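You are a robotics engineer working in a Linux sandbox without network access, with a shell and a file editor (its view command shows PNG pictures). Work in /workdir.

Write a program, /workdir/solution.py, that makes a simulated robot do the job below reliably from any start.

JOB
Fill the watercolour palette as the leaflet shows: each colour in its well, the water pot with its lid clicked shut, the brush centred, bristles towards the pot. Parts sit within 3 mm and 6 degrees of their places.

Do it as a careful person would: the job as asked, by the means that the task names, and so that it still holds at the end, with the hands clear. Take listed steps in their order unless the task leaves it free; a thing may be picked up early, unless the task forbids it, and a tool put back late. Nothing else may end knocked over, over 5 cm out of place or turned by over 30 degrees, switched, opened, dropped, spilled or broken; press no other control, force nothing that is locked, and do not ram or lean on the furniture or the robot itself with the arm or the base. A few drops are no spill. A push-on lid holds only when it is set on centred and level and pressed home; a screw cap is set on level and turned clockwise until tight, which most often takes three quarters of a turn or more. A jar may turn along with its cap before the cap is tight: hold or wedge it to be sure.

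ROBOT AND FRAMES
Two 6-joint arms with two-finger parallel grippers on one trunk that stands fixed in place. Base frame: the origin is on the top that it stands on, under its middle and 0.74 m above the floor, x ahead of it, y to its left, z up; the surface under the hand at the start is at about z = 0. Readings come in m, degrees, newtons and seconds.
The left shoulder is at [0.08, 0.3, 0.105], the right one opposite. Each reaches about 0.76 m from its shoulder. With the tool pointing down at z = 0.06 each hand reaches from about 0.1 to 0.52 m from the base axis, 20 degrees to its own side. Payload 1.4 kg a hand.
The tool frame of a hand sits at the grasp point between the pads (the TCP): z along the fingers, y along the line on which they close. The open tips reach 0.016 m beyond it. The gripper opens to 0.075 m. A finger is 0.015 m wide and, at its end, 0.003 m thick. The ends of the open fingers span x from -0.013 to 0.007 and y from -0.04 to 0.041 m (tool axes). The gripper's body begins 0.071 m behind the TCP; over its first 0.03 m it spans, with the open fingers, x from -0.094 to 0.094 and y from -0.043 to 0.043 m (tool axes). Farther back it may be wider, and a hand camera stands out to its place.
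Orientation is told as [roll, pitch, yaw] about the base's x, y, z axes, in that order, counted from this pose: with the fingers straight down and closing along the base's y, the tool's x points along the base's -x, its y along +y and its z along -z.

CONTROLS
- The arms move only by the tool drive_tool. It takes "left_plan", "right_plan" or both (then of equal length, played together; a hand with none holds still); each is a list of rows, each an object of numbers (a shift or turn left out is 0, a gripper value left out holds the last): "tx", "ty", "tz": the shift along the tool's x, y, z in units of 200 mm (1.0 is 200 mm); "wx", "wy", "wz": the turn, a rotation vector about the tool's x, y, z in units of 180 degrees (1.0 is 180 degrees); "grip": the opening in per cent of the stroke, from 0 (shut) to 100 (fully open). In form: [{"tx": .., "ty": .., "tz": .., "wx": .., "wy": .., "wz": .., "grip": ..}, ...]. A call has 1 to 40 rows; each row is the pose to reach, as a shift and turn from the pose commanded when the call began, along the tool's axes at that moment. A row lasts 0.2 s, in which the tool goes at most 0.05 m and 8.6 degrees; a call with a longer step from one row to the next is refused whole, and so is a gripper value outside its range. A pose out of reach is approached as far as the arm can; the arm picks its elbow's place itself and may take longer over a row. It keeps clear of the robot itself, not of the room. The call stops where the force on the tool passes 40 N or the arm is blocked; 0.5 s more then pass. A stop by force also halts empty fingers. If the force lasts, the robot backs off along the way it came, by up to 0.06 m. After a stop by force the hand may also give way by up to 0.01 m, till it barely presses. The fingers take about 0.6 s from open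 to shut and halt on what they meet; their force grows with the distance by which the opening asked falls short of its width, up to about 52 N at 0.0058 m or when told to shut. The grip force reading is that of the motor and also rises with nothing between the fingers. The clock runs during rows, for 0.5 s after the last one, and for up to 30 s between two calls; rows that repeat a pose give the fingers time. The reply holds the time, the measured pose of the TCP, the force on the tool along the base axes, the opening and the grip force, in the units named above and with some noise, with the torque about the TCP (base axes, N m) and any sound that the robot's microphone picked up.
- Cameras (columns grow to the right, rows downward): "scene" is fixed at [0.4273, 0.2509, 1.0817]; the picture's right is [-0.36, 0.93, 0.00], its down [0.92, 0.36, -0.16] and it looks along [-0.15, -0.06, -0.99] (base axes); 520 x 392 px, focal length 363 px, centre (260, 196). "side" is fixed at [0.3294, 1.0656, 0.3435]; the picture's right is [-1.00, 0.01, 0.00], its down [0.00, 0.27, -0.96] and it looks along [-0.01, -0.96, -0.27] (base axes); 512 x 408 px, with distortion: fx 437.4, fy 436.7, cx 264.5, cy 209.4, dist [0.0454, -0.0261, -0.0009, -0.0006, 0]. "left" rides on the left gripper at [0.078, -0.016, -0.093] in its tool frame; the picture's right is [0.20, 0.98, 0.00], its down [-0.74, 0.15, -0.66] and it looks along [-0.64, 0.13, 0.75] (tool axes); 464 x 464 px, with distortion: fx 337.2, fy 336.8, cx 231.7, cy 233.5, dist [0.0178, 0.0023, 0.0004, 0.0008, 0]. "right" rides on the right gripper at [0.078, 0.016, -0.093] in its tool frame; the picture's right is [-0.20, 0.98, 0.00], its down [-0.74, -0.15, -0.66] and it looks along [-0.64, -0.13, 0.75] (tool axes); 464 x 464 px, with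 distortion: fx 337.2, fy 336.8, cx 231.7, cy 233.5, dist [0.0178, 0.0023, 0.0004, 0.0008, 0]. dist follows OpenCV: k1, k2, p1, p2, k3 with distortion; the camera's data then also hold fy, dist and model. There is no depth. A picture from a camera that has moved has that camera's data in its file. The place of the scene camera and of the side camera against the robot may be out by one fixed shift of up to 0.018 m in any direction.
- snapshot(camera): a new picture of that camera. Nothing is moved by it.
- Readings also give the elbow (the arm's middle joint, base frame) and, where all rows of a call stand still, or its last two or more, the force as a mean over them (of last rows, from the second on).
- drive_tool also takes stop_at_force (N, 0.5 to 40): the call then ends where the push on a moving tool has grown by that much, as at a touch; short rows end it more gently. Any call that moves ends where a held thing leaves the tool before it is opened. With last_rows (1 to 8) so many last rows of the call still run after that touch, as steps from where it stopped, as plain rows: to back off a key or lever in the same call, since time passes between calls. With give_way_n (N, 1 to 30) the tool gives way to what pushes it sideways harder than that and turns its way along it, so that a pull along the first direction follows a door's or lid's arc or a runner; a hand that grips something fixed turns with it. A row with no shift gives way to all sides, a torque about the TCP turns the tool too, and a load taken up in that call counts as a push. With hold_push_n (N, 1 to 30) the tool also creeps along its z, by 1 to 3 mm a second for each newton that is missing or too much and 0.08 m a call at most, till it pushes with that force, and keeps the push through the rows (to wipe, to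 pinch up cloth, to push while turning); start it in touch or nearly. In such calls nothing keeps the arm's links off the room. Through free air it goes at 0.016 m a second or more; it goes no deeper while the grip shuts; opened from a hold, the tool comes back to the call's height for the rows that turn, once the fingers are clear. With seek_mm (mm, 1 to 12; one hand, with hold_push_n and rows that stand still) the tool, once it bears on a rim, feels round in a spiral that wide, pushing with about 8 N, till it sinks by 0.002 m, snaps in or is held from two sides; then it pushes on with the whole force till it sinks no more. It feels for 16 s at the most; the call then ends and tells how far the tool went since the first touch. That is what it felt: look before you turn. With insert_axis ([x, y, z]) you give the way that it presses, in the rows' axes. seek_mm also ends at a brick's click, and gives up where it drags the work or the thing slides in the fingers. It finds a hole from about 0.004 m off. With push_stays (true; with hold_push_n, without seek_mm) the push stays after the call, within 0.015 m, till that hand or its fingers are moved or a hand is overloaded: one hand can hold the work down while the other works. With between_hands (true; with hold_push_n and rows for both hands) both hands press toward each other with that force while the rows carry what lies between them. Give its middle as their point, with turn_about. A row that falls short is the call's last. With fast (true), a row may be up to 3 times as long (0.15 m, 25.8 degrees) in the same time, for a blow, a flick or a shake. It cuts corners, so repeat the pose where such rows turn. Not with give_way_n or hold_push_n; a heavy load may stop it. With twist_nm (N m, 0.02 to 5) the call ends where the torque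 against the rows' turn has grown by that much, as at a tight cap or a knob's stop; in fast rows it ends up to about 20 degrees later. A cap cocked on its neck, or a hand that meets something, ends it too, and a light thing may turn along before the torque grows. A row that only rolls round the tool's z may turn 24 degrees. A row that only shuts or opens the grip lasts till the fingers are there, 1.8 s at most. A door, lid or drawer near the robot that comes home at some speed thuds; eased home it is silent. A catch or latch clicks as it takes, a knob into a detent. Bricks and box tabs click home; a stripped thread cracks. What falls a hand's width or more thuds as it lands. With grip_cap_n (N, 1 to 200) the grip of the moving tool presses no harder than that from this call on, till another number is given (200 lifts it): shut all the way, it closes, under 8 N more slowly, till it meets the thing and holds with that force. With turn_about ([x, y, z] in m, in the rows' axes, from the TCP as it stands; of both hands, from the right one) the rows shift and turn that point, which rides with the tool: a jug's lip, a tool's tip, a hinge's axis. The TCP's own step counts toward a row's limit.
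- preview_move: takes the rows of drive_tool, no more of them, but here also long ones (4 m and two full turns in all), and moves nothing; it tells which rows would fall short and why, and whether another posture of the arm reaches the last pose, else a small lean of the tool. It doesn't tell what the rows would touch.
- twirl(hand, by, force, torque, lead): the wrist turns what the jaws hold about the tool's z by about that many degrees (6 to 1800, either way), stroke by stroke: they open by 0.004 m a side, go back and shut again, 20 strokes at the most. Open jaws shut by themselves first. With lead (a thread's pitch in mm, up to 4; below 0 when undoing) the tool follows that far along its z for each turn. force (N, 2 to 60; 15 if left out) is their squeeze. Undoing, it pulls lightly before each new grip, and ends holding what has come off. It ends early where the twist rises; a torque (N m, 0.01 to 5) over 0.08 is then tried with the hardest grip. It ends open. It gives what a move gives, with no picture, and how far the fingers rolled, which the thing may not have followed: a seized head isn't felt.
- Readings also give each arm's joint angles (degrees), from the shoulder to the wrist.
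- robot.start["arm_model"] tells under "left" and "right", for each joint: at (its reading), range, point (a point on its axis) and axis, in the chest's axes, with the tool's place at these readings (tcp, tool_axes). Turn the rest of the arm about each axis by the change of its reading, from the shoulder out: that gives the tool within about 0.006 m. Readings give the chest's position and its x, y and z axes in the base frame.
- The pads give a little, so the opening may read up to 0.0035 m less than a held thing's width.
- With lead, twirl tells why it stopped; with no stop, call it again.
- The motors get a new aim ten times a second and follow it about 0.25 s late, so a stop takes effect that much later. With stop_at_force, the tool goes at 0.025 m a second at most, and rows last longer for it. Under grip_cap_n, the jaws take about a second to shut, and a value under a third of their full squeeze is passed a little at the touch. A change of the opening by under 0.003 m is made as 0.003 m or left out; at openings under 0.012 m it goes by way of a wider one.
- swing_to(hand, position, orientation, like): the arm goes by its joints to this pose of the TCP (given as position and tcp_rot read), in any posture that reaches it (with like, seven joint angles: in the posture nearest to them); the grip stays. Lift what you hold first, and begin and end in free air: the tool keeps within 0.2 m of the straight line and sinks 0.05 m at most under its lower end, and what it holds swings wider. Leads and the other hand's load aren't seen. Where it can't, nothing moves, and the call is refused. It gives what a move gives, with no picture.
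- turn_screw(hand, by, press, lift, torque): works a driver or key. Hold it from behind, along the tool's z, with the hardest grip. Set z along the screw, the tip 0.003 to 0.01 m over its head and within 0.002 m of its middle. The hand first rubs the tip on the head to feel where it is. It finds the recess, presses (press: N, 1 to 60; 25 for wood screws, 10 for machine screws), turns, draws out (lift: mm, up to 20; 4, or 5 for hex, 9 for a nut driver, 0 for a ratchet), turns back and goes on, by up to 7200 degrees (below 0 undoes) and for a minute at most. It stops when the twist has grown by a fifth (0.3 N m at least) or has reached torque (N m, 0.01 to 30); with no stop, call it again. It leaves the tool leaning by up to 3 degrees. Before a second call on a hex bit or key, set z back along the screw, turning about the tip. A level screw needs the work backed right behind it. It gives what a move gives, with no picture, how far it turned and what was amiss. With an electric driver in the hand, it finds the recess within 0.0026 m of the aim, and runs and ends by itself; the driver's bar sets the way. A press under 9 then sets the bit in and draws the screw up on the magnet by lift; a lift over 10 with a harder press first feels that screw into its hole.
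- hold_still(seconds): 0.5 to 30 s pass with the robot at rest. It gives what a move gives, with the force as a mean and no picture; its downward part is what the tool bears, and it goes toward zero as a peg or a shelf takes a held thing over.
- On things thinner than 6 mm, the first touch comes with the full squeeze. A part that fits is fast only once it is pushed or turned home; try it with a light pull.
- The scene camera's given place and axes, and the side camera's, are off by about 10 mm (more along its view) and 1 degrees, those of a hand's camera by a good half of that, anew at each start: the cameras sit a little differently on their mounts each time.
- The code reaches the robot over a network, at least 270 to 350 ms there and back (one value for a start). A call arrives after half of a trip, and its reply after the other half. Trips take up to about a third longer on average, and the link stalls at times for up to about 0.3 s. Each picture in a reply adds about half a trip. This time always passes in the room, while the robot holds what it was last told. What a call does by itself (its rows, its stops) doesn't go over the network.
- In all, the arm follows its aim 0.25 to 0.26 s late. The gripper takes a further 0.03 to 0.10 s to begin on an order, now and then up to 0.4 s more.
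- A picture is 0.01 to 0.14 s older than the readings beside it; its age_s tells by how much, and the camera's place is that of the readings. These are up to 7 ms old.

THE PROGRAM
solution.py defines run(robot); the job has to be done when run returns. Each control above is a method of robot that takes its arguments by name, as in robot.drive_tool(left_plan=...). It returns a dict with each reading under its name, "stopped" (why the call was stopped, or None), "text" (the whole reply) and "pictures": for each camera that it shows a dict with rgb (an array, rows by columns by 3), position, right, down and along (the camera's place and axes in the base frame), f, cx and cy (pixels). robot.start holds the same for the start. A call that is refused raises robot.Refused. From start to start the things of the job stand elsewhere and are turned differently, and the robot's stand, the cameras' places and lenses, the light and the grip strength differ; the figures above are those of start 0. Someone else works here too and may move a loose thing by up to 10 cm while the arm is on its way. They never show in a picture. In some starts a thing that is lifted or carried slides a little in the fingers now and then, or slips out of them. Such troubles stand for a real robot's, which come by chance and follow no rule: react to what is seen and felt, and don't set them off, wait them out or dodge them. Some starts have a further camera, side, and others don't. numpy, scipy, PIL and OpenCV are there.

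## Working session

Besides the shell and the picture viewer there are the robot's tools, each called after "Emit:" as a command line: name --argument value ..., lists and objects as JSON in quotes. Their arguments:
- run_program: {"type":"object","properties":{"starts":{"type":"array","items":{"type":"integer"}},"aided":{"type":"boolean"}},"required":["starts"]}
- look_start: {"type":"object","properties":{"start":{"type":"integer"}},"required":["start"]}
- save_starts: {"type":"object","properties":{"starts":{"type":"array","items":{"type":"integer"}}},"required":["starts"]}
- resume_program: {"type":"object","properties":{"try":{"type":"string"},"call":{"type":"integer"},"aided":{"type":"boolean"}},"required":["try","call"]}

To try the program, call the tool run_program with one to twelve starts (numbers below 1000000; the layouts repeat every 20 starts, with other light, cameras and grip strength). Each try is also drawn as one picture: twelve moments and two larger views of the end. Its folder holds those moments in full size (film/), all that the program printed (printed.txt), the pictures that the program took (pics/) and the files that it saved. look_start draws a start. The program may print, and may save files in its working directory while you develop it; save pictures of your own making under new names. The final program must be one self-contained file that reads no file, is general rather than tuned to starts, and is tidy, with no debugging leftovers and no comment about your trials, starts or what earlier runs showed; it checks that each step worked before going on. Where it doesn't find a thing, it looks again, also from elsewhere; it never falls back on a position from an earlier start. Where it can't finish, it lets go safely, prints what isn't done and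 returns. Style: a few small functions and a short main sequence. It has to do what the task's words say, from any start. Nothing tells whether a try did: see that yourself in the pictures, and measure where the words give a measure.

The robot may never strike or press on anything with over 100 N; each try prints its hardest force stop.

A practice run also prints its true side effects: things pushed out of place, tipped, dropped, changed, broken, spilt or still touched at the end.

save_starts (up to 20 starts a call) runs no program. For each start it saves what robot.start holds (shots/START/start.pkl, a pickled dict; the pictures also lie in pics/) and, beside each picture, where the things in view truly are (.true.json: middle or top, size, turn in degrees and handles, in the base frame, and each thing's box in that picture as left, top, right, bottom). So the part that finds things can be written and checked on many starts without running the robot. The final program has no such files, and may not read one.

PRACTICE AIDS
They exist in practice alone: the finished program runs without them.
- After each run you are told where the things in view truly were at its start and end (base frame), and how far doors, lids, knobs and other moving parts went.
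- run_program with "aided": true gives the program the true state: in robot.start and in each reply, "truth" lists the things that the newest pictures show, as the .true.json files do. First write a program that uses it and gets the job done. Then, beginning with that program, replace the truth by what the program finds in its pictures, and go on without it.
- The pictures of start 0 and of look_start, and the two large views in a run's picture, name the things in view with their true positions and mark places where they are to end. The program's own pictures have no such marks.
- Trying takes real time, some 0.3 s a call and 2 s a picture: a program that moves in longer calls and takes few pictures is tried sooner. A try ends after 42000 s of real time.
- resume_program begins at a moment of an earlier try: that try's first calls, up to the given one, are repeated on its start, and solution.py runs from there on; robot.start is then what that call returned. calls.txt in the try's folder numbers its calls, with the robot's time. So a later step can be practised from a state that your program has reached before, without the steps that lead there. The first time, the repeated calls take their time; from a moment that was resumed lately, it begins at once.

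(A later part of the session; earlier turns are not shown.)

```bash
cd /workdir; cat src/f_clear.py src/g_calibrate.py src/h_bench.py
```

```text
# ---------------------------------------------------------------- keeping clear of them

def wire(corners, gap):
    """The corners, and points along all lines between them."""
    points = np.vstack([np.linspace(a, b, int(norm(a - b) / gap) + 2) for a, b in itertools.combinations(corners, 2)])
    return np.vstack([corners, points[np.unique((points / (0.6 * gap)).round(), axis=0, return_index=True)[1]]])


ARM_BASE = np.array([0.06, 0.3, 0])
RIGHT_BASE, RIGHT_REST = np.array([0.06, -0.3, 0]), np.array([0.24, -0.48, 0.14])
# The table, the trunk, the left arm's base and the right arm at rest.
FIXTURES = [Solid(corners) for corners in (
    box((4000, 4000, 100), -50 * Z), drum(58, 0, 110), drum(52, 0, 170) + ARM_BASE,
    np.vstack([drum(32, 0, 800), drum(65, 0, 400) + RIGHT_BASE]),
    np.vstack([drum(65, 0, 400) + RIGHT_BASE, drum(80, -20, 260) + RIGHT_REST]))]
FLOOR = Solid(box((4000, 4000, 60)))  # the layer in which parts may lie unseen
BALL = unit(grid(*[(-1, 0, 1)] * 3))
FINGER_POINTS = np.vstack([wire(np.array(piece) * MM, gap * MM) for piece, gap in zip(FINGER_PIECES, (6, 16))])
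BODY_POINTS = np.vstack([wire(box((108, 110, 26), (-42, 0, -78)), 30 * MM), drum(34, -190, -130) - 44 * MM * X,
                         np.linspace([-0.01, 0, -0.11], CAMERA, 8)])


def clearances(arm, T, opening, solids, load=np.zeros((0, 3))):
    """The gap between the hand, with the points that it carries, and each of the solids."""
    finger = FINGER_POINTS + Y * opening / 2
    camera = arm.mount[:3, 3] + 19 * MM * BALL + 5 * MM * unit(CAMERA)
    wrist = apply(T @ inv(arm.chain.tool), arm.chain.wrist)
    motor = wrist + 0.055 * unit(np.cross(np.cross(Z, wrist - ARM_BASE), -T[:3, 2])) + 0.045 * BALL
    points = np.vstack([apply(T, np.vstack([finger, finger * [1, -1, 1], BODY_POINTS, camera, load])), motor])
    return np.array([s.distance(points).min() if norm(s.centre - T[:3, 3]) < s.radius + 0.3 else 1 for s in solids])


def outward(p):
    return unit((p - ARM_BASE) * [1, 1, 0])


def stance(p, lean, roll):
    """The tool's axes over a place: leaned away from the arm's base, then rolled."""
    return turn(heading(outward(p)) * Z) @ turn(-lean * DEG * Y) @ DOWN @ turn(roll * DEG * Z)


def exits(arm, T):
    """Postures above a pose, drawn in or leaned only as far as need be."""
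    out, found = outward(T[:3, 3]), []
    for height in (0.012, 0.025, 0.045, 0.08, 0.13):
        options = sorted(grid((0, 15, 30, 50, 80, -20), (0, 7, 15, 30)), key=lambda c: abs(c[0]) + 2 * c[1])
        poses = (shift(height * Z - back * MM * out) @ about(T[:3, 3], lean * DEG * np.cross(out, Z)) @ T
                 for back, lean in options)
        found += [arm.joints(above) for above in itertools.islice(filter(arm.reaches, poses), 1)]
    return found


def route(arm, goal, opening, solids, load):
    """The shortest of some chains of postures that lead to a pose clear of the solids."""
    start, first, last = arm.tool, arm.angles, arm.joints(goal)
    ends = [(T[:3, 3], clearances(arm, T, opening, solids, load)) for T in (start, goal)]
    ends = [(p, np.minimum(gaps, max(gaps.min(), 4 * MM)) - 2 * MM) for p, gaps in ends]

    @functools.cache
    def free(a, b, margin):
        """Whether the way keeps the margin; near its ends it only has to draw away from what is close there."""
        for q in np.linspace(a, b, int(np.abs(np.subtract(b, a)).max() / (3 * DEG)) + 3)[1:]:
            T = arm.true_pose(q)
            needs = [gaps + np.where(gaps < 0, 0.5, 0.25) * max(norm(T[:3, 3] - p) - 0.01, 0) for p, gaps in ends]
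            if any(clearances(arm, T, opening, solids, load) < np.minimum(*needs).clip(max=margin)):
                return False
        return True

    hubs = [[np.r_[first[0] * a + last[0] * (1 - a), HUB, first[5] * b + last[5] * (1 - b)]]
            for a, b in grid((0, 0.5, 1), (0, 0.5, 1))]
    hubs += [[np.r_[0, HUB, q[5]] for q in (first, last)]]
    ups, downs = ([[]] + [[q] for q in exits(arm, T)] for T in (start, goal))
    paths = [[first] + up + hub + down + [last] for up in ups for hub in [[]] + hubs for down in downs]
    paths.sort(key=lambda path: norm(np.diff(path, axis=0) * [1, 1, 1, 0.5, 0.5, 0.2], axis=1).sum())
    for margin, path in itertools.product((13 * MM if len(load) else 20 * MM, 8 * MM, 2 * MM), paths):
        if all(free(tuple(a), tuple(b), margin) for a, b in zip(path, path[1:])):
            return path[1:]
    raise Trouble('there is no clear way for the arm')


def viewpoints(arm, target, solids, distance, roll=0, lean=0):
    """Poses from which the hand's camera looks steeply at a place, past the fingertips; the best come first."""
    options = []
    for leaning, rolling, farther in grid(range(-10, 50, 10), range(-100, 101, 25), (0, 0.03, 0.07)):
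        R = stance(target, leaning, rolling)
        for up, aside in ((14, 0), (0, 0), (16, 20), (16, -20)):
            ray = R @ arm.mount[:3, :3] @ turn(np.radians([up, aside, 0])) @ Z
            unwished = abs(rolling - roll) + abs(leaning - lean)
            cost = 60 * (1 + ray[2]) + 150 * farther + unwished / 6 - up / 5 + abs(aside)
            options.append((cost, pose(R, target - (distance + farther) * ray - R @ arm.mount[:3, 3])))
    for _, T in sorted(options, key=lambda option: option[0]):
        if arm.reaches(T) and arm.joints(T)[2] < ELBOW_FOLD and min(clearances(arm, T, STROKE, solids)) > 25 * MM:
            yield T


# ---------------------------------------------------------------- calibration

def find_mount(arm):
    """Where the hand's camera sits against the fingers, from their outline in its picture."""
    picture, fingers = arm.look(), Thing('fingers')
    fingers.tone, fingers.outline = 'grey', lambda eye: finger_outline(arm.opening)
    picture.pose, picture.hand = pose(arm.told_mount[:3, :3], CAMERA), []
    guesses = [shift(depth * MM * picture.pose[:3, 2] + across * MM * picture.pose[:3, 0])
               for depth in range(-21, 22, 3) for across in (-8, 0, 8)]
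    T, score = picture.search(fingers, guesses, 0.02, (8, 8, 8, 0.4, 0.4, 0.4))
    print('offsets mount', score)  # dev
    if score < 0.5:
        raise Trouble('the hand does not see its fingers well enough')
    return inv(T) @ picture.pose


def fit_arm(arm, views, palette):
    """Joint offsets and camera mount that make all views agree on a level palette; gives its pose and the misfit."""
    mount = arm.mount

    def misfit(x):
        arm.offsets, arm.mount = x[:6], mount @ nudge(x[6:12])
        lying = level(np.r_[palette[:2, 3], PALETTE_TOP] + x[12:15], heading(palette[:, 0]) + x[15])
        return lying, np.array([between(arm.true_pose(q), lying @ inv(seen) @ inv(arm.mount)) for q, seen in views])

    spread = np.r_[np.array([0.2, 1.5, 1.5, 2, 2, 3]) * DEG, [0.5 * MM] * 3, [0.3 * DEG] * 3, 0.1, 0.1, 1.5 * MM, 1]
    noise = np.repeat([0.7 * MM, 0.2 * DEG], 3)
    best = least_squares(lambda x: np.r_[(misfit(x)[1] / noise).ravel(), x / spread], np.zeros(16),
                         x_scale=spread, loss='soft_l1')
    lying, errors = misfit(best.x)
    return lying, np.median(norm(errors[:, :3], axis=1))


# ---------------------------------------------------------------- the arm among the things

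TILTS = np.vstack([12 * ring(8), 24 * ring(8)])
STEEP = np.sin(24 * DEG)


def headings(p, step, turns=360):
    return [level(p, yaw * DEG) for yaw in range(0, turns, step)]


def levelled(T, height):
    return level(np.r_[T[:2, 3], height], heading(T[:, 0]))


def steep(part, eye):
    """Whether a part is seen steeply enough, as against its top and the table, for its edges to be trusted."""
    return min(unit(eye - part.pose[:3, 3])[2], unit(apply(inv(part.pose), eye)) @ part.up()) > STEEP


class Bench:
    """The arm, where the things are believed to be, and what the hand holds."""

    def __init__(self, robot):
        self.robot, self.arm, self.parts = robot, Arm(robot), all_parts()
        self.palette, self.board, self.leaflet = Palette(self.parts), Board('board'), Leaflet('leaflet')
        self.clutter, self.held, self.grasp, self.correction = [], None, None, np.eye(4)
        self.grasps_tried, self.ways_tried, self.places_tried, self.misses = [], [], [], 0
        self.unsure = False  # whether things need to be looked over anew

    def solids(self, *left_out):
        things = [self.palette, self.board, self.leaflet] + self.parts
        solids = [solid for thing in things if thing not in left_out for solid in thing.solids()]
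        return FIXTURES + self.clutter + solids

    def footing(self, part, T, neighbours):
        """A cost for a pose in which a pan would float, be sunk in what it lies on, or reach into a neighbour."""
        def gap(things):
            gaps = [solid.distance(apply(T, part.outside)).min() for thing in things for solid in thing.solids()]
            return min(gaps + [apply(T, part.outside)[:, 2].min()]) / MM

        if not isinstance(part, Pan):
            return 0
        return max(abs(gap([self.board, self.palette] + neighbours)) - 3, 0) / 1.5 + max(-gap(neighbours) - 2, 0)

    def set_palette(self, T):
        self.palette.pose, self.unsure = T, False
        for part in self.parts:
            if part.done:
                part.pose = T @ part.place

    def travel(self, goal, opening=None):
        """Go to a pose in free air, round everything that is known; slowly and low with a load."""
        load = apply(self.grasp, self.held.outside) if self.held else np.zeros((0, 3))
        path = route(self.arm, goal, max(self.arm.opening, opening or 0), self.solids(self.held) + [FLOOR], load)
        postures = self.arm.spaced(path, 0.014 if self.held else 0.03) + path[-1:]
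        self.arm.play(postures, opening, slack=25 * MM if self.arm.adrift else 10 * MM)
        if self.arm.adrift:
            self.arm.swing(goal)

    def view(self, target, distance, roll=0, lean=0, opening=STROKE):
        """Take a picture of a place from above."""
        poses = viewpoints(self.arm, target, self.solids() + [FLOOR], distance, roll, lean)
        for T in itertools.islice(poses, 0, 25, 5):
            try:
                self.travel(T, opening)
                return self.arm.look()
            except Trouble:
                continue
        raise Trouble('there is no place to look from')

    def spot(self, thing, picture, spread, turns=(), axes=AXES, firmness=1):
        """A thing's pose in a picture and its score: near where it was, unless it fits much better elsewhere."""
        picture.blockers = self.solids(thing, self.board)[len(FIXTURES):]
        T, score = picture.fit(thing, thing.pose, spread, axes)
        if score < 0.7:
            spindle = thing.pose[:3, :3] @ thing.spindle
            turns = [vector - spindle * (spindle @ vector) for vector in np.reshape(turns, (-1, 3)) @ axes.T * DEG]
            guesses = [thing.pose] + [about(thing.pose[:3, 3], vector) @ thing.pose for vector in turns]
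            far, better = picture.search(thing, guesses, 0.015, spread, axes)
            jump = norm(between(thing.pose, far) / np.repeat([MM, DEG], 3))
            T, score = (far, better) if better > score + 0.04 + 0.006 * firmness * jump else (T, score)
        slip = thing.slip(picture, T)
        return picture.fit(thing, T @ shift(slip * X), spread, axes) if abs(slip) > 2.5 * MM else (T, score)

    def check_palette(self, picture):
        T, score = self.spot(self.palette, picture, (4, 4, 2, 0.5, 0.5, 1))
        self.unsure = score < 0.42
        if self.unsure:
            raise Trouble('the palette is not where it was')
        self.set_palette(T)

    def sees(self, part, picture, spread=(3, 3, 2, 4, 4, 4)):
        """Whether a part lies about where it is thought to; it is then known more exactly."""
        T, score = self.spot(part, picture, spread, TILTS)
        trust = 2 if part.released is None else 1
        T = T @ min(part.flips, key=lambda flip: part.mismatch(picture, T @ flip) + trust * apart(flip, np.eye(4)))
        print('   mismatch', round(part.mismatch(picture, T), 1))  # dev
        if score < 0.43 or part.mismatch(picture, T) > 7:
            return False
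        part.pose = levelled(T, T[2, 3]) if T[2, 2] > np.cos(4.5 * DEG) else T
        return True

    def follows(self, part, picture):
        """Whether a part may still lie where it is thought to; a flat view tells nothing against that."""
        return not steep(part, picture.eye) or self.sees(part, picture)

    def check_loose(self, part, picture):
        if not self.follows(part, picture):
            part.lose()
            raise Trouble(f'the {part.name} is not where it was')

    def release(self):
        part, self.held = self.held, None
        part.pose = part.released = self.arm.tool @ self.grasp
        return part

    def feel_grip(self):
        """Whether a part is between the fingers; one that no longer is counts as lost."""
        if self.held and abs(self.arm.opening + MM - self.held.extent(self.grasp[1, :3])) > 4 * MM:
            self.release().lose()
        return self.held is not None

    def check_held(self, part, picture):
        """Find how the part sits between the fingers."""
        if not self.feel_grip():
            raise Trouble(f'the {part.name} is not between the fingers')
        tool = self.arm.tool
        part.pose = tool @ self.grasp
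        if steep(part, picture.eye):
            swivels = np.outer(range(-35, 36, 10), Y)
            T, score = self.spot(part, picture, (1.5, 0.4, 1.5, 1, 3, 1), swivels, tool[:3, :3], firmness=2)
            if score > 0.4:
                part.pose, self.grasp = T, inv(tool) @ T
```

```bash
cd /workdir; cat src/i_survey.py src/j_plan.py
```

```text
# ---------------------------------------------------------------- finding the large things

PLAN = np.dstack(np.meshgrid(np.arange(0, 0.9, 0.002), np.arange(-0.4, 0.8, 0.002), [0.015], indexing='ij'))
ASIDE = [pose(stance(place, 0, 0), place) for place in np.array([[0.14, 0.46, 0.11], [0.17, 0.62, 0.14]])]


def mounds(picture):
    """Corners of hulls round the large yellow things that lie about, such as a rag."""
    red, green, blue = np.moveaxis(picture.sample(picture.pixels(PLAN)), -1, 0)
    yellow = (green - blue - np.maximum(red - green, 0) > 32) & picture.shows(PLAN.reshape(-1, 3)).reshape(red.shape)
    large = cv2.morphologyEx(yellow.astype(np.uint8), cv2.MORPH_OPEN, np.ones((15, 15)))
    count, labels = cv2.connectedComponents(large)
    patches = [PLAN[labels == label] * [1, 1, 0] for label in range(1, count)]
    rims = [points[ConvexHull(points[:, :2]).vertices] for points in patches]
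    return [np.vstack([rim, 0.6 * rim + 0.4 * rim.mean(0) + 0.05 * Z]) for rim in rims]


def overview(bench):
    """Move the arm aside and find the large things in the fixed camera's picture, which is returned."""
    for aside in ASIDE[::1 if bench.held else -1]:
        bench.travel(aside)
        scene = Picture(bench.robot.snapshot(camera='scene')['pictures']['scene'])
        scene.pose = bench.correction @ scene.pose
        guesses = headings((0.35, 0.15, PALETTE_TOP), 3)
        T, score = scene.search(bench.palette, guesses, 0.25, (30, 30, 25, 1, 1, 2), tries=12)
        print('palette', score)  # dev
        if score > 0.4:
            bench.set_palette(levelled(T, PALETTE_TOP))
            scene.pose = bench.palette.pose @ inv(T) @ scene.pose
            furnish(bench, scene)
            if bench.board.pose is not None:
                return scene
    raise Trouble('the palette and its board are not in sight')


def furnish(bench, scene):
    """Place the board, the leaflet and any clutter."""
    for thing, height, away in ((bench.board, BOARD_TOP, 0), (bench.leaflet, 0, 0.25)):
        guesses = [T @ shift(away * Y) for T in headings(np.r_[bench.palette.pose[:2, 3], height], 2)]
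        T, score = scene.search(thing, guesses, 0.15, (20, 20, 3, 0.3, 0.3, 2), tries=12)
        thing.pose = levelled(T, height) if score > 0.35 else thing.pose
        print(thing.name, score)  # dev
    scene.blockers = bench.leaflet.solids() + [Solid(apply(bench.palette.pose, box((270, 170, 40))))]
    bench.clutter = [Solid(corners) for corners in mounds(scene)]
    scene.blockers = bench.leaflet.solids() + FIXTURES[1:]


def find_palette(bench, picture):
    """The pose of the palette in a picture and its score; guesses lie so close that no well is taken for the next."""
    T, shifts = bench.palette.pose, np.arange(-60, 61, 15) * MM
    guesses = [shift((x, y, 0)) @ about(T[:3, 3], yaw * DEG * Z) @ T for x, y, yaw in grid(shifts, shifts, (-4, 0, 4))]
    return picture.search(bench.palette, guesses, 0.025, (20, 20, 20, 4, 4, 4), tries=8)


def calibrate(bench):
    """Look at the palette from several sides to learn where the hand truly is."""
    arm, palette, views = bench.arm, bench.palette, []
    if bench.leaflet.pose is not None:
        padded = np.vstack([corner + 0.025 * BALL for corner in Leaflet.hulls[0]])
        bench.clutter.append(Solid(apply(bench.leaflet.pose, padded)))
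    for aside, roll, lean, distance in ((0, 0, 0, 0.24), (50, -75, 0, 0.18), (50, 50, 20, 0.2), (-40, 100, 10, 0.18),
                                        (-40, -25, 30, 0.18), (0, -100, 10, 0.22), (-20, 25, -10, 0.18)):
        middle = palette.pose[:3, 3]
        picture = bench.view(middle + aside * MM * outward(middle), distance, roll, lean)
        T, score = find_palette(bench, picture)
        print('calibration view', score)  # dev
        if score > 0.58:
            views.append((arm.angles, inv(picture.pose) @ T))
            palette.pose = levelled(T, PALETTE_TOP)
    if len(views) < 4:
        raise Trouble('the hand does not see the palette well enough')
    palette.pose, error = fit_arm(arm, views, palette.pose)
    print('offsets', np.degrees(arm.offsets), error)  # dev
    if error > 4 * MM:
        raise Trouble('the views of the palette do not agree')


def raise_arms(bench):
    """Park the right arm out of the way and lift the left hand."""
    bench.arm.call('swing_to', hand='right', position=RIGHT_REST.tolist(), orientation=[0, -5, -45])
    bench.arm.swing(shift(0.03 * Z) @ bench.arm.tool)


def get_ready(bench):
    """Find the large things, and line up the two cameras and the left arm."""
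    bench.arm.offsets, bench.arm.mount = np.zeros(6), find_mount(bench.arm)
    overview(bench)
    seen = bench.palette.pose
    calibrate(bench)
    bench.correction = bench.palette.pose @ inv(seen)


# ---------------------------------------------------------------- finding the parts

TABLE = grid(np.arange(0.03, 0.75, 0.05), np.arange(-0.3, 0.75, 0.05), [0.015])
PROBES = [(Pan('white pan'), 0.88), (Pan('pan'), 1), (Pot('pot'), 1), (Lid('lid'), 1), (Brush('brush'), 1)]
PLAIN, UNLIKE = 8, 13  # the costs up to which a sighting is beyond doubt, and from which on it is ruled out


def blobs(picture, least):
    """Places within reach that have edges on all sides as seen from above, the plainest first."""
    plan = cv2.GaussianBlur(picture.sample(picture.pixels(PLAN)), (0, 0), 0.8)
    slope, walls = np.stack(np.gradient(plan, axis=(0, 1)), -1), []
    for x, y, _ in ring(12):
        wall = np.maximum(norm(slope @ [x, y], axis=2) - 0.6 * norm(slope @ [y, -x], axis=2), 0)
        walls.append(np.max([np.roll(wall, (round(r * x), round(r * y)), (0, 1)) for r in range(2, 14)], 0))
    enclosed = cv2.GaussianBlur(np.exp(np.log1p(walls).mean(0)), (0, 0), 3)
    peaks = (enclosed == cv2.dilate(enclosed, np.ones((15, 15)))) & (enclosed > least)
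    points = PLAN[peaks][np.argsort(-enclosed[peaks])]
    return [p for p in points[picture.shows(points)] if 0.09 < norm(p - ARM_BASE) < 0.69]


def ground(bench, eye, point):
    """The place on the pot, the palette, the board or the table where a thing lies that is seen through a point."""
    pots = [(POT_TOP, part) for part in bench.parts if part.done and isinstance(part, Pot)]
    for top, thing in pots + [(PALETTE_TOP, bench.palette), (BOARD_TOP, bench.board), (MM, None)]:
        foot = eye + (point - eye) * (top + 0.01 - eye[2]) / (point[2] - eye[2]) - 0.01 * Z
        if thing is None or any(solid.distance(foot - 5 * MM * Z) < 0 for solid in thing.solids()):
            return foot


def sightings(bench, picture, scene, points, wanted):
    """What the things at some points of a picture could be: a part, its pose and a cost for each guess."""
    found = []
    for probe, weight in PROBES:
        parts = [part for part in wanted if type(part) is type(probe)]
        for point in points[:1 if isinstance(probe, Brush) else None] * bool(parts):
            foot = ground(bench, picture.eye, point)
            guesses = [pose(R, foot + Z * probe.extent(R[2]) / 2) for R in probe.rests]
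            T, score = picture.search(probe, guesses, 0.6 * probe.extent(Y) + probe.slack, probe.doubt, tries=3)
            score *= weight * min(0.2 + picture.shows(apply(T, picture.trace(probe.outline, T)[0][:, :3])).mean(), 1)
            for part, flip in itertools.product(parts * int(score > 0.5), probe.flips):
                cost = 15 * (0.8 - score) + 10 * norm(T[:3, 3] - picture.eye) + part.surprise(T @ flip)
                found.append((part, T @ flip, cost + part.mismatch(picture, T @ flip) + part.mismatch(scene, T @ flip)))
    return found


def match(found, wanted):
    """Give each part one sighting, no two of them at the same place, in the cheapest way; returns the costs."""
    places, best = [], {}
    for part, T, cost in sorted(found, key=lambda sighting: sighting[2]):
        if all(norm(T[:3, 3] - p) > 0.02 for p in places):
            places.append(T[:3, 3])
        best.setdefault((part, np.argmin([norm(T[:3, 3] - p) for p in places])), (cost, T))
    options = [[best.get((part, i), (UNLIKE, None)) for i in range(len(places) + len(wanted))] for part in wanted]
    costs = {}
    for row, column in zip(*linear_sum_assignment([[cost for cost, _ in line] for line in options])):
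        costs[wanted[row]], wanted[row].pose = options[row][column]
    return costs


class Search:
    """A search with the hand's camera for all parts but some known ones."""

    def __init__(self, bench, scene, known):
        self.bench, self.scene, self.known, self.found = bench, scene, known, []
        self.wanted = [part for part in bench.parts if part not in known]
        self.costs = dict.fromkeys(self.wanted, UNLIKE)
        for part in self.wanted:
            part.lose()

    def look_at(self, target, roll):
        """Look round a place; gives a test of what other places that picture has shown well."""
        try:
            picture = self.bench.view(target, 0.17, roll)
        except Trouble:
            return lambda p: False
        picture.blockers = self.scene.blockers
        near = [p for p in [target] + blobs(picture, 14) if norm(p - picture.eye) < 0.3]
        for part, T, cost in sightings(self.bench, picture, self.scene, near, self.wanted):
            if all(norm(T[:3, 3] - other.pose[:3, 3]) > 0.011 for other in self.known):
                self.found.append((part, T, cost + self.bench.footing(part, T, self.known)))
        self.costs = match(self.found, self.wanted)
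        return lambda p: norm(p - picture.eye) < 0.23 and picture.shows(p + 0.03 * ring(4)).all()

    def comb(self, points, roll, limit):
        """Look at one place after another until all parts are found for less than a cost."""
        while True:
            sure = self.known + [part for part, cost in self.costs.items() if cost < limit]
            points = [p for p in points if not any(part.covers(p) for part in sure)]
            if not points or len(sure) == len(self.bench.parts):
                return
            shown = self.look_at(points[0], roll)
            points = [p for p in points[1:] if not shown(p)]


def take_stock(bench):
    """Find the parts that are not where they were thought to be.

    Look first where they were last seen, then where the fixed camera shows something, then everywhere.
    If one does not turn up plainly, another loose part may have been taken for it, so those are sought anew too.
    """
    scene = overview(bench)
    if bench.held:
        return
    board, = bench.board.solids()
    hints = [p for p in blobs(scene, 10) if board.distance(p) < 0.25][:30]
    everywhere = [p for p in TABLE if 0.1 < norm(p - ARM_BASE) < 0.67 and board.distance(p) < 0.2]
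    placed = [part for part in bench.parts if part.done]
    for known in ([part for part in bench.parts if part.done or any(map(part.covers, hints))], placed):
        search = Search(bench, scene, known)
        for part in search.wanted:
            if part.last_seen is not None and search.costs[part] > PLAIN:
                search.look_at(part.last_seen[:3, 3], 0)
        search.comb(hints, 0, PLAIN)
        if known == placed or all(cost < PLAIN + 1 for cost in search.costs.values()):
            break
    search.comb(hints, 70, (PLAIN + UNLIKE) / 2)
    search.comb(sorted(everywhere, key=board.distance), -40, UNLIKE)
    print('stock', {part.name: round(float(cost), 1) for part, cost in search.costs.items()})  # dev


# ---------------------------------------------------------------- planning grasps
# A grasp is the part's pose in the tool's frame. Costs are in rough points of risk.

TIP = np.array([0.5, 0, 16]) * MM
DETOUR = 25  # the cost of setting a part down and taking it anew
TOO_HARD = 35  # the cost from which on a way in is not tried
ASKEW = [(0, 0)] + [pair for degrees in (10, -10, 20, -20) for pair in ((degrees, 0), (0, degrees))]


def backed(T, distance):
    """A pose of the tool drawn back between upward and its own axis."""
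    return shift(distance * unit(Z - T[:3, 2])) @ T


def cheapest(plans, costs):
    """The least total cost and its plan. A plan's costs come one by one, and only while they can still matter."""
    queue = [(0, index, plan, costs(plan)) for index, plan in enumerate(plans)]
    while queue and queue[0][0] < np.inf:
        total, index, plan, pending = queue[0]
        cost = next(pending, None)
        if cost is None:
            return total, plan
        heapq.heapreplace(queue, (total + cost, index, plan, pending))
    return np.inf, None


def strain(arm, poses, opening, solids):
    """A cost for poses of the tool that are near the joints' limits or near the solids."""
    if not all(arm.reaches(T) for T in poses):
        return np.inf
    gap = min(clearances(arm, T, opening, solids).min() for T in poses)
    _, _, elbow, _, _, roll = np.abs([arm.joints(T) for T in poses]).max(0) / DEG
    return np.inf if gap < -2 * MM else max(5 - gap / MM, 0) ** 2 / 2 + (roll / 80) ** 2 + max(elbow - 130, 0) / 3


def cramp(arm, poses):
    """A cost for poses of the tool where the robot might halt it for being too near to its own body."""
    last = poses[-1]
    if arm.joints(last)[2] < ELBOW_FOLD - 3 * DEG and norm(last[:2, 3]) > 0.22:
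        return 0
    if not arm.allows(poses):
        return np.inf
    return 0 if arm.allows(poses + [shift(-8 * MM * Z - 6 * MM * outward(last[:3, 3])) @ last]) else 15


def best_way_in(bench, part, grasp):
    """The cost of the easiest way into the part's place, and its poses along it in the palette's frame."""
    solids, opening = bench.solids(part), part.extent(grasp[1, :3]) + 7 * MM
    steepness = unit(apply(inv(grasp), bench.arm.mount[:3, 3]))[2]

    def costs(path):
        first, last = (bench.palette.pose @ T @ inv(grasp) for T in (path[0], path[-1]))
        failed = sum(norm(T[:3, 3] - path[0][:3, 3]) < MM for T in bench.ways_tried)
        pivoting = max(0.1 - abs(first[2, 1]), 0)
        yield 10 * (1 + first[2, 2]) + 3 * failed + 60 * pivoting + 60 * max(0.55 - steepness, 0)
        poses = [backed(first, 0.025), first, backed(last, 6 * MM)]
        yield strain(bench.arm, poses, opening, solids)
        yield cramp(bench.arm, poses)

    return cheapest(part.paths if steepness > STEEP else [], costs)


def free_places(bench):
    """The roomiest places on the board within easy reach."""
    places = apply(bench.board.pose, grid(np.arange(-280, 281, 20), np.arange(-100, 101, 20), [0]) * MM)
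    room = np.min([solid.distance(places + 8 * MM * Z) for solid in bench.solids(bench.board, bench.held)[1:]], 0)
    return places[np.argsort(0.2 * np.abs(norm(places - ARM_BASE, axis=1) - 0.35) - np.minimum(room, 0.07))[:30:6]]


def best_way_down(bench, part, grasp):
    """The cost of setting the part down so that it lies more as it should, and its pose there."""
    solids, others = bench.solids(part), bench.solids(part, bench.board)[1:]
    goal, places, plans = bench.palette.pose @ part.place, free_places(bench), []
    for lean in range(-40, 41, 10):
        R, *near = (DOWN @ turn((lean + more) * DEG * Y) @ grasp[:3, :3] for more in (0, -12, 12))
        drop = part.extent(R[2]) / 2
        cost = DETOUR + abs(lean) / 5 + 12 * max(part.lands(other[2]) for other in near) + 300 * drop
        plans += [(cost, T @ pose(R, drop * Z)) for place in places for T in headings(place, 20)]

    def costs(plan):
        cost, T = plan
        failed = sum(norm(T[:3, 3] - p) < 0.03 for p in bench.places_tried)
        yield cost + 5 * failed + 5 * min(apart(T, goal @ twin) for twin in part.twins[:2])
        points, poses = apply(T, part.outside), [backed(T @ inv(grasp), back) for back in (0.035, 0)]
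        on_board = np.abs(apply(inv(bench.board.pose), points)[:, :2] / [0.315, 0.13]).max() < 1
        yield 0 if on_board and min(solid.distance(points).min() for solid in others) > 0.015 else np.inf
        yield strain(bench.arm, poses, part.extent(grasp[1, :3]) + 8 * MM, solids)
        yield cramp(bench.arm, poses)

    cost, plan = cheapest(plans, costs)
    return cost, plan and plan[1]


def grasp_for(part, closing, lean, yaw=0, tilt=0, shy=0):
    """The grasp of fingers that close one way and lean about it; they may stand askew, and shy of their full bite."""
    up, across = part.up(), part.closings()[closing]
    R = turn(np.radians([tilt, 0, yaw])) @ turn(lean * DEG * Y)
    lowest = ((FINGER[:3] * [MM, 0, MM] - TIP) @ R[2]).max() - abs(R[2, 1]) * part.extent(across) / 4
    down = part.bite - lowest + (5 - 5 * np.cos(lean * DEG) - shy) * MM
    tip = pose(np.c_[np.cross(up, across), across, -up] @ R, part.handle + (part.extent(up) / 2 - down) * up)
    return shift(TIP) @ inv(tip)


def choose_grasp(bench, part):
    """The best way to take a part where it lies: the grasp to aim at, the one that it gives, and the opening."""
    solids, widths = bench.solids(part), [part.extent(across) / MM for across in part.closings()]

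    @functools.cache
    def onward(way, closing, lean):
        return way(bench, part, grasp_for(part, closing, lean))[0]

    def shape(closing, lean, askew, shy, spare):
        aim = grasp_for(part, closing, lean, *askew, shy)
        return aim, grasp_for(part, closing, lean), min(part.extent(aim[1, :3]) + spare * MM, STROKE)

    def costs(plan):
        closing, lean, (yaw, tilt), shy, spare = plan
        shallow = shy + abs(tilt) * DEG * widths[closing] / 4
        yield abs(lean) / 5 + yaw ** 2 / 50 + abs(tilt) / 2.5 + 0.8 * shallow ** 2 + 60 / spare - 3
        way_in = onward(best_way_in, closing, lean)
        yield min(way_in, DETOUR)
        aim, _, opening = shape(*plan)
        poses = [backed(part.pose @ inv(aim), back) for back in (0.03, 0.01, 0)]
        failed = sum(apart(poses[-1], T) < 25 * DEG for T in bench.grasps_tried)
        yield strain(bench.arm, poses, opening, solids) + 4 * failed
        if way_in > DETOUR:
            yield (way_in if way_in < TOO_HARD else onward(best_way_down, closing, lean)) - DETOUR
        yield cramp(bench.arm, poses)

    cost, plan = cheapest(itertools.product(range(len(widths)), range(-70, 71, 5), ASKEW, (0, 3), (20, 14, 9)), costs)
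    print('take', part.name, round(cost, 1), plan)  # dev
    if cost == np.inf:
        raise Trouble(f'there is no way to take the {part.name}')
    return shape(*plan)
```

```bash
cd /workdir; cat -n src/k_handle.py; diff -r src old/src_029
```

```text
     1	
     2	
     3	# ---------------------------------------------------------------- handling the parts
     4	
     5	GRIP_FORCE = 15  # N
     6	PATIENCE = 5000  # s, after which nothing new is begun
     7	
     8	
     9	def as_planned(planned, goal):
    10	    """A pose that has been corrected by sight, as long as it is near the one that was found to be clear."""
    11	    if norm(between(planned, goal) / np.repeat([15 * MM, 10 * DEG], 3)) > 1:
    12	        raise Trouble('things lie otherwise than they seemed')
    13	    return goal
    14	
    15	
    16	def check_rest(bench, pan, picture):
    17	    """Try each way in which a pan that may have tumbled can lie flat, and go by one that fits clearly and better."""
    18	    tub, foot, fits = Thing('tub'), ground(bench, picture.eye, pan.pose[:3, 3]), []
    19	    tub.outline = tub_outline
    20	    for tilt in ((0, 0), (90, 0), (0, 90)):
    21	        guesses = [pose(R, foot + Z * pan.extent(R[2]) / 2) for R in lying(15, 180, tilt)]
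    22	        fits.append(picture.search(tub, guesses, 0.015, (10, 10, 1, 1, 1, 10), tries=3))
    23	    flat, score = max(fits, key=lambda fit: fit[1])
    24	    print('   rests', np.round([100 * fit[1] for fit in fits]), picture.fit(tub, pan.pose, np.ones(6))[1])  # dev
    25	    if score > max(0.7, picture.fit(tub, pan.pose, np.ones(6))[1]):
    26	        likely, poses = 2 * pan.pose[:3, 2] + Z, [flat @ flip for flip in pan.flips]
    27	        pan.find_at(min(poses, key=lambda T: pan.mismatch(picture, T) - T[:3, 2] @ likely))
    28	
    29	
    30	def check_face(pan, pictures):
    31	    """Tell by the groove whether close pictures show a pan's paint or its underside, if they show either well."""
    32	    facing = unit(apply(inv(pan.pose), pictures[-1].eye))[2]
    33	    fits = [picture.fit(pan, pan.pose @ pan.flips[int(facing < 0)], (2, 2, 2, 3, 3, 3)) for picture in pictures]
    34	    depths = [pan.groove_depth(picture, T) for picture, (T, score) in zip(pictures, fits) if score > 0.43]
    35	    print('groove', round(facing, 2), np.round([100 * score for _, score in fits]), np.round(depths, 1))  # dev
    36	    painted, resting = max(depths, default=0) > 3, pan.pose[2, :3] @ pan.up() > np.cos(10 * DEG)
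    37	    if depths and abs(facing) > STEEP and (painted or resting):
    38	        pan.doubtful = not painted
    39	        if painted != (facing > 0):
    40	            pan.last_seen = pan.pose = pan.pose @ pan.flips[1]
    41	            raise Trouble(f'the {pan.name} lies the other way round')
    42	
    43	
    44	def close_in(bench, part, aim, opening):
    45	    """Bring the open fingers round a part, by sight as far as it shows well."""
    46	    arm, planned, pictures = bench.arm, part.pose @ inv(aim), []
    47	    bench.grasps_tried.append(planned)
    48	    bench.travel(backed(planned, 0.03), opening)
    49	    bench.check_loose(part, arm.look())
    50	    for distance in (0.008, 0, 0):
    51	        arm.settle(backed(as_planned(planned, part.pose @ inv(aim)), distance))
    52	        pictures.append(arm.look())
    53	        bench.follows(part, pictures[-1])
    54	        if norm(between(arm.tool, part.pose @ inv(aim))[:3]) < 1.6 * MM:
    55	            break
    56	    if part.doubtful and steep(part, pictures[-1].eye):
    57	        check_face(part, pictures)
    58	
    59	
    60	def take(bench, part, roll):
    61	    """Look at a part from above, grip it and lift it."""
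    62	    arm, picture = bench.arm, bench.view(part.pose[:3, 3], part.distance, roll, opening=55 * MM)
    63	    if part.handled and isinstance(part, Pan):
    64	        check_rest(bench, part, picture)
    65	    bench.check_loose(part, picture)
    66	    aim, grasp, opening = choose_grasp(bench, part)
    67	    close_in(bench, part, aim, opening)
    68	    arm.grip(0, GRIP_FORCE)
    69	    seen = inv(arm.tool) @ part.pose
    70	    squared = turn(np.cross(seen[:3, :3] @ grasp[1, :3], Y)) @ seen[:3, :3]
    71	    bench.held, bench.grasp = part, pose(squared, seen[:3, 3] - Y * apply(seen, part.handle)[1])
    72	    part.handled, bench.misses, arm.heard = True, 0, ''
    73	    if not bench.feel_grip():
    74	        arm.grip(opening)
    75	    arm.glide([backed(arm.tool, 0.02)], 8 * MM)
    76	    bench.check_held(part, arm.look())
    77	
    78	
    79	def let_go(bench):
    80	    arm = bench.arm
    81	    arm.grip(arm.opening + 8 * MM)
    82	    part = bench.release()
    83	    arm.glide([backed(arm.tool, 0.012), backed(arm.tool, 0.03)], 6 * MM)
    84	    return part
    85	
    86	
    87	def insert(bench, part, path):
    88	    """Carry the held part over its place, line it up by sight, lead it in and let go if it has gone down."""
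    89	    arm = bench.arm
    90	
    91	    def tool_at(T):
    92	        return bench.palette.pose @ T @ inv(bench.grasp)
    93	
    94	    planned = tool_at(path[0])
    95	    bench.travel(backed(planned, 0.015))
    96	    for _ in range(4):
    97	        picture = arm.look()
    98	        bench.check_held(part, picture)
    99	        bench.check_palette(picture)
   100	        if norm(between(bench.palette.pose @ path[0], part.pose)[:3] * [1, 1, 0.6]) < 1.3 * MM:
   101	            break
   102	        arm.settle(as_planned(planned, tool_at(path[0])))
   103	    bench.ways_tried.append(path[0])
   104	    bench.misses += 1
   105	    arm.glide([tool_at(T) for T in path[1:]], 1.5 * MM)
   106	    height = (arm.tool @ bench.grasp - bench.palette.pose @ part.place)[2, 3]
   107	    print('   height', round(height / MM, 1))  # dev
   108	    if height > part.depth:
   109	        arm.glide([tool_at(path[0])], 3 * MM)
   110	        raise Trouble(f'the {part.name} did not go in')
   111	    let_go(bench)
   112	
   113	
   114	def set_down(bench):
   115	    """Put the held part on a free place, to be looked for and taken anew."""
   116	    _, T = best_way_down(bench, bench.held, bench.grasp)
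   117	    if T is None:
   118	        raise Trouble(f'there is no place to set the {bench.held.name} down')
   119	    bench.places_tried.append(T[:3, 3])
   120	    bench.travel(backed(T @ inv(bench.grasp), 0.02))
   121	    bench.arm.glide([shift(height * MM * Z) @ T @ inv(bench.grasp) for height in (8, -1)], 3 * MM)
   122	    let_go(bench).lose()
   123	    bench.unsure = True
   124	
   125	
   126	def empty_hand(bench):
   127	    """Set down whatever is still held, on the spot if there is no better place."""
   128	    if bench.feel_grip() and not works(set_down, bench) and bench.feel_grip():
   129	        tool = bench.arm.tool
   130	        works(bench.arm.glide, [shift(-apply(tool @ bench.grasp, bench.held.hulls[0])[:, 2].min() * Z) @ tool], 3 * MM)
   131	        let_go(bench).lose()
   132	
   133	
   134	def sits(bench, part, picture):
   135	    """Whether a picture shows the part in its place."""
   136	    picture.blockers, part.pose = [], bench.palette.pose @ part.place
   137	    if not steep(part, picture.eye) or picture.shows(apply(part.pose, part.hulls[0] / 2)).mean() < 0.7:
   138	        return False
   139	    bench.check_palette(picture)
   140	    home = part.pose = bench.palette.pose @ part.place
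   141	    if not bench.sees(part, picture, (2, 2, 1.5, 4, 4, 3)):
   142	        return False
   143	    off = inv(home) @ part.pose
   144	    print('home?', part.name, (between(home, part.pose) / np.repeat([MM, DEG], 3)).round(1))  # dev
   145	    aligned = part.axis @ off[:3, :3] @ part.axis > np.cos(5 * DEG)
   146	    return aligned and norm(off[:2, 3]) < 3 * MM and abs(off[2, 3]) < 3 * MM
   147	
   148	
   149	def is_centred(bench, brush, picture):
   150	    """Whether the brush, which can slide in its clips, lies in their middle; it is put there more exactly than kept."""
   151	    home = bench.palette.pose @ brush.place
   152	    start = home @ shift(between(home, brush.pose)[0] * X)
   153	    T, _ = picture.fit(brush, start, (4, 0.5, 0.3, 0.3, 0.3, 0.5), home[:3, :3])
   154	    print('home? centred', between(home, T)[0] / MM)  # dev
   155	    return abs(between(home, T)[0]) < (2.4 if brush.done else 1.6) * MM
   156	
   157	
   158	def is_home(bench, part, picture):
   159	    """Whether the part sits in its place, by this picture if that will do, or else by one from above."""
   160	    if not isinstance(part, Brush) and sits(bench, part, picture):
   161	        return True
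   162	    picture = bench.view(apply(bench.palette.pose, part.place[:3, 3]), part.distance)
   163	    return sits(bench, part, picture) and (not isinstance(part, Brush) or is_centred(bench, part, picture))
   164	
   165	
   166	def press_home(bench, lid):
   167	    """Press on the middle of the lid with the shut fingers, ever harder, until it is heard to snap."""
   168	    arm, top, solids = bench.arm, apply(lid.pose, 6 * MM * Z), bench.solids(lid)
   169	
   170	    def costs(T):
   171	        yield abs(np.arccos(-T[2, 2]) / DEG - 8) / 5
   172	        yield strain(arm, [backed(T, 0.03), T], 0, solids)
   173	
   174	    stances = [stance(top, lean, roll) for lean, roll in grid((1, 8, 16, 24), range(-90, 91, 30))]
   175	    _, T = cheapest([pose(R, top) @ shift(-TIP) for R in stances], costs)
   176	    if T is None:
   177	        raise Trouble('the lid cannot be reached')
   178	    bench.travel(backed(T, 0.03), 0)
   179	    bench.check_loose(lid, arm.look())
   180	    T = shift(apply(lid.pose, 6 * MM * Z) - top) @ T
   181	    arm.settle(backed(T, 4 * MM))
   182	    for force in range(8, 45, 5):
   183	        pressing = works(arm.lean_on, T, TIP, force)
   184	        lid.done = 'snap' in arm.heard
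   185	        print('press', force, arm.reply['left_ft_force'], arm.heard)  # dev
   186	        if lid.done or not pressing or arm.reply['left_ft_force'][2] > 31:
   187	            break
   188	    arm.lean_on(T, TIP, 0)
   189	    arm.glide([backed(T, 0.03)], 6 * MM)
   190	
   191	
   192	def next_to_take(bench, part):
   193	    """A stray part that lies on the part's place, else the part itself."""
   194	    place = apply(bench.palette.pose @ part.place, wire(part.hulls[0], 6 * MM))
   195	    strays = [other for other in bench.parts if other is not part and not other.done]
   196	    in_the_way = (other for other in strays for solid in other.solids() if solid.distance(place).min() < 2 * MM)
   197	    return next(in_the_way, part)
   198	
   199	
   200	def attempt(bench, part, roll):
   201	    """Take a part and put it in its place, or down where it is easier to take."""
   202	    if not bench.held:
   203	        take(bench, next_to_take(bench, part), roll)
   204	    cost, path = best_way_in(bench, part, bench.grasp)
   205	    print('way in', round(cost, 1))  # dev
   206	    if bench.held is not part or part.doubtful or cost + 15 * bench.misses > TOO_HARD:
   207	        return set_down(bench)
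   208	    insert(bench, part, path)
   209	    if not is_home(bench, part, bench.arm.look()):
   210	        raise Trouble(f'the {part.name} does not sit in its place')
   211	    part.done = not isinstance(part, Lid)
   212	    for _ in range(2):
   213	        if not part.done:
   214	            press_home(bench, part)
   215	
   216	
   217	def fit_in(bench, part):
   218	    """Keep at a part until it is in its place, looking round anew whenever something has gone astray."""
   219	    bench.grasps_tried, bench.ways_tried, bench.places_tried, searches = [], [], [], 0
   220	    for roll in (0, 70, -70) * 4:
   221	        if part.done or searches == 2 or bench.arm.reply['t'] > PATIENCE:
   222	            break
   223	        bench.feel_grip()
   224	        if part.pose is None or bench.unsure:
   225	            works(take_stock, bench)
   226	        if part.pose is None:
   227	            searches += 1
   228	        else:
   229	            works(attempt, bench, part, roll)
   230	    works(empty_hand, bench)
   231	
   232	
   233	def inspect(bench):
   234	    """Look over the parts that were put in, and take note of any that are mixed up or no longer sit there."""
   235	    *pans, pot, lid, brush = bench.parts
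   236	    if bench.unsure:
   237	        overview(bench)
   238	    picture = bench.view(apply(bench.palette.pose, np.mean(WELLS, 0) * MM), 0.18)
   239	    bench.check_palette(picture)
   240	    placed = [(pan, pan.pose) for pan in pans if pan.done]
   241	    costs = [[pan.mismatch(picture, T) - 0.5 * (pan is other) for other, T in placed] for pan, _ in placed]
   242	    print('colours', np.diag(costs).round(1))  # dev
   243	    for (pan, _), index in zip(placed, linear_sum_assignment(np.reshape(costs, (len(placed),) * 2))[1]):
   244	        pan.done, pan.pose = pan is placed[index][0], placed[index][1]
   245	    for part in pans + [pot] * (not lid.done) + [brush]:
   246	        part.done = part.done and is_home(bench, part, picture)
   247	
   248	
   249	# ---------------------------------------------------------------- the job
   250	
   251	def works(step, *arguments):
   252	    """Whether a step goes through without trouble."""
   253	    try:
   254	        step(*arguments)
   255	        return True
   256	    except Trouble as trouble:
   257	        print(f'{step.__name__}: {trouble}')
   258	        return False
   259	
   260	
   261	def fill(bench, parts, rounds):
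   262	    """Put parts in their places in their order, and go over them again until all are seen to sit there."""
   263	    *_, pot, lid, _ = bench.parts
   264	    for _ in range(rounds):
   265	        for part in parts:
   266	            if not part.done and (part is not lid or pot.done):
   267	                fit_in(bench, part)
   268	        if works(inspect, bench) and all(part.done for part in parts):
   269	            break
   270	
   271	
   272	def run(robot):
   273	    bench = Bench(robot)
   274	    if works(raise_arms, bench) and any(works(get_ready, bench) for _ in range(3)):
   275	        fill(bench, bench.parts[:len(PAINTS)], 2)
   276	        fill(bench, bench.parts, 3)
   277	        works(bench.travel, ASIDE[1])
   278	    missing = [part.name for part in bench.parts if not part.done]
   279	    print(f'Not done: {", ".join(missing)}' if missing else 'The palette is filled.')
diff -r src/b_shapes.py old/src_029/b_shapes.py
45d44
< LIGHT, BLOWN_OUT = PALE + (PAINTS['orange'], PAINTS['pink']), 248  # and so do these where a picture is that bright
diff -r src/e_world.py old/src_029/e_world.py
71c71
<     doubtful = False  # whether it has yet to be seen which way round it lies
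---
>     doubtful = False  # whether it may just as well lie the other way round
75,76c75
<         self.place, self.tint, self.done = place, tint, False
<         self.last_seen = self.released = None  # its poses when it was last seen and when it last left the fingers
---
>         self.place, self.tint, self.last_seen, self.handled, self.done = place, tint, None, False, False
82,86c81,84
<     def surprise(self, T):
<         """A cost for a pose: parts lie upright, but near where one left the fingers it may have tumbled."""
<         if self.released is not None and norm((T - self.released)[:2, 3]) < 0.06:
<             return 1.5 * np.sqrt(abs(1 - T[:3, 2] @ self.released[:3, 2]))
<         return 4 * np.sqrt(abs(1 - T[2, 2]))
---
>     def find_at(self, T):
>         """Take it to lie at a pose; in doubt, the way round that it was last."""
>         turned = self.doubtful and T is not None and T[:3, 2] @ self.last_seen[:3, 2] < -0.5
>         self.pose = T @ self.flips[1] if turned else T
89c87
<         """How unlike the part's colour the picture is at a pose, allowing for glare, shade and overexposure."""
---
>         """How unlike the part's colour the picture is at a pose, allowing for glare, shade and a colour cast."""
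96,103c94,96
< 
<         def cost(excess):
<             shown = np.minimum(np.multiply(tint, 1 + excess), 255 * gain if excess else 255)
<             error, glare, shade = gain * colour - shown, 0.3 * (250 - shown), self.shade * shown
<             scatter = 100 * AXES + np.outer(glare, glare) + np.outer(shade, shade)
<             return 3 * excess + np.sqrt(error @ np.linalg.solve(scatter, error))
< 
<         return oddness + min(map(cost, np.linspace(0, 1, 11) if colour.max() > BLOWN_OUT else [0]))
---
>         error, glare, shade = gain * colour - tint, 0.3 * np.subtract(250, tint), self.shade * np.array(tint)
>         scatter = 100 * AXES + np.outer(glare, glare) + np.outer(shade, shade)
>         return oddness + np.sqrt(error @ np.linalg.solve(scatter, error))
138,141d130
<     def outside(self):
<         return wire(self.hulls[0], 12 * MM)
< 
<     @functools.cached_property
163c152
<         bare = max((colour / white).min() - 0.8 - blur, 0) * (tint not in (LIGHT if colour.max() > BLOWN_OUT else PALE))
---
>         bare = max((colour / white).min() - 0.8 - blur, 0) * (tint not in PALE)
171a161
>         """Only the groove round its paint tells a pale pan's faces apart, so once handled it is in doubt."""
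173c163
<         self.doubtful = self.released is not None
---
>         self.doubtful = self.handled and self.tint in PALE
diff -r src/h_bench.py old/src_029/h_bench.py
37,46d36
<     def footing(self, part, T, neighbours):
<         """A cost for a pose in which a pan would float, be sunk in what it lies on, or reach into a neighbour."""
<         def gap(things):
<             gaps = [solid.distance(apply(T, part.outside)).min() for thing in things for solid in thing.solids()]
<             return min(gaps + [apply(T, part.outside)[:, 2].min()]) / MM
< 
<         if not isinstance(part, Pan):
<             return 0
<         return max(abs(gap([self.board, self.palette] + neighbours)) - 3, 0) / 1.5 + max(-gap(neighbours) - 2, 0)
< 
55c45
<         load = apply(self.grasp, self.held.outside) if self.held else np.zeros((0, 3))
---
>         load = apply(self.grasp, wire(self.held.hulls[0], 12 * MM)) if self.held else np.zeros((0, 3))
97,98c87
<         trust = 2 if part.released is None else 1
<         T = T @ min(part.flips, key=lambda flip: part.mismatch(picture, T @ flip) + trust * apart(flip, np.eye(4)))
---
>         T = T @ min(part.flips, key=lambda flip: part.mismatch(picture, T @ flip) + apart(flip, np.eye(4)))
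116c105
<         part.pose = part.released = self.arm.tool @ self.grasp
---
>         part.pose = self.arm.tool @ self.grasp
diff -r src/i_survey.py old/src_029/i_survey.py
135c135
<                 cost = 15 * (0.8 - score) + 10 * norm(T[:3, 3] - picture.eye) + part.surprise(T @ flip)
---
>                 cost = 15 * (0.8 - score) + 10 * norm(T[:3, 3] - picture.eye) + 4 * np.sqrt(abs(1 - (T @ flip)[2, 2]))
150c150,151
<         costs[wanted[row]], wanted[row].pose = options[row][column]
---
>         costs[wanted[row]], T = options[row][column]
>         wanted[row].find_at(T)
174c175
<                 self.found.append((part, T, cost + self.bench.footing(part, T, self.known)))
---
>                 self.found.append((part, T, cost))
diff -r src/j_plan.py old/src_029/j_plan.py
75c75,76
<     goal, places, plans = bench.palette.pose @ part.place, free_places(bench), []
---
>     goal, outline, plans = bench.palette.pose @ part.place, wire(part.hulls[0], 12 * MM), []
>     places = free_places(bench)
86c87
<         points, poses = apply(T, part.outside), [backed(T @ inv(grasp), back) for back in (0.035, 0)]
---
>         points, poses = apply(T, outline), [backed(T @ inv(grasp), back) for back in (0.035, 0)]
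```

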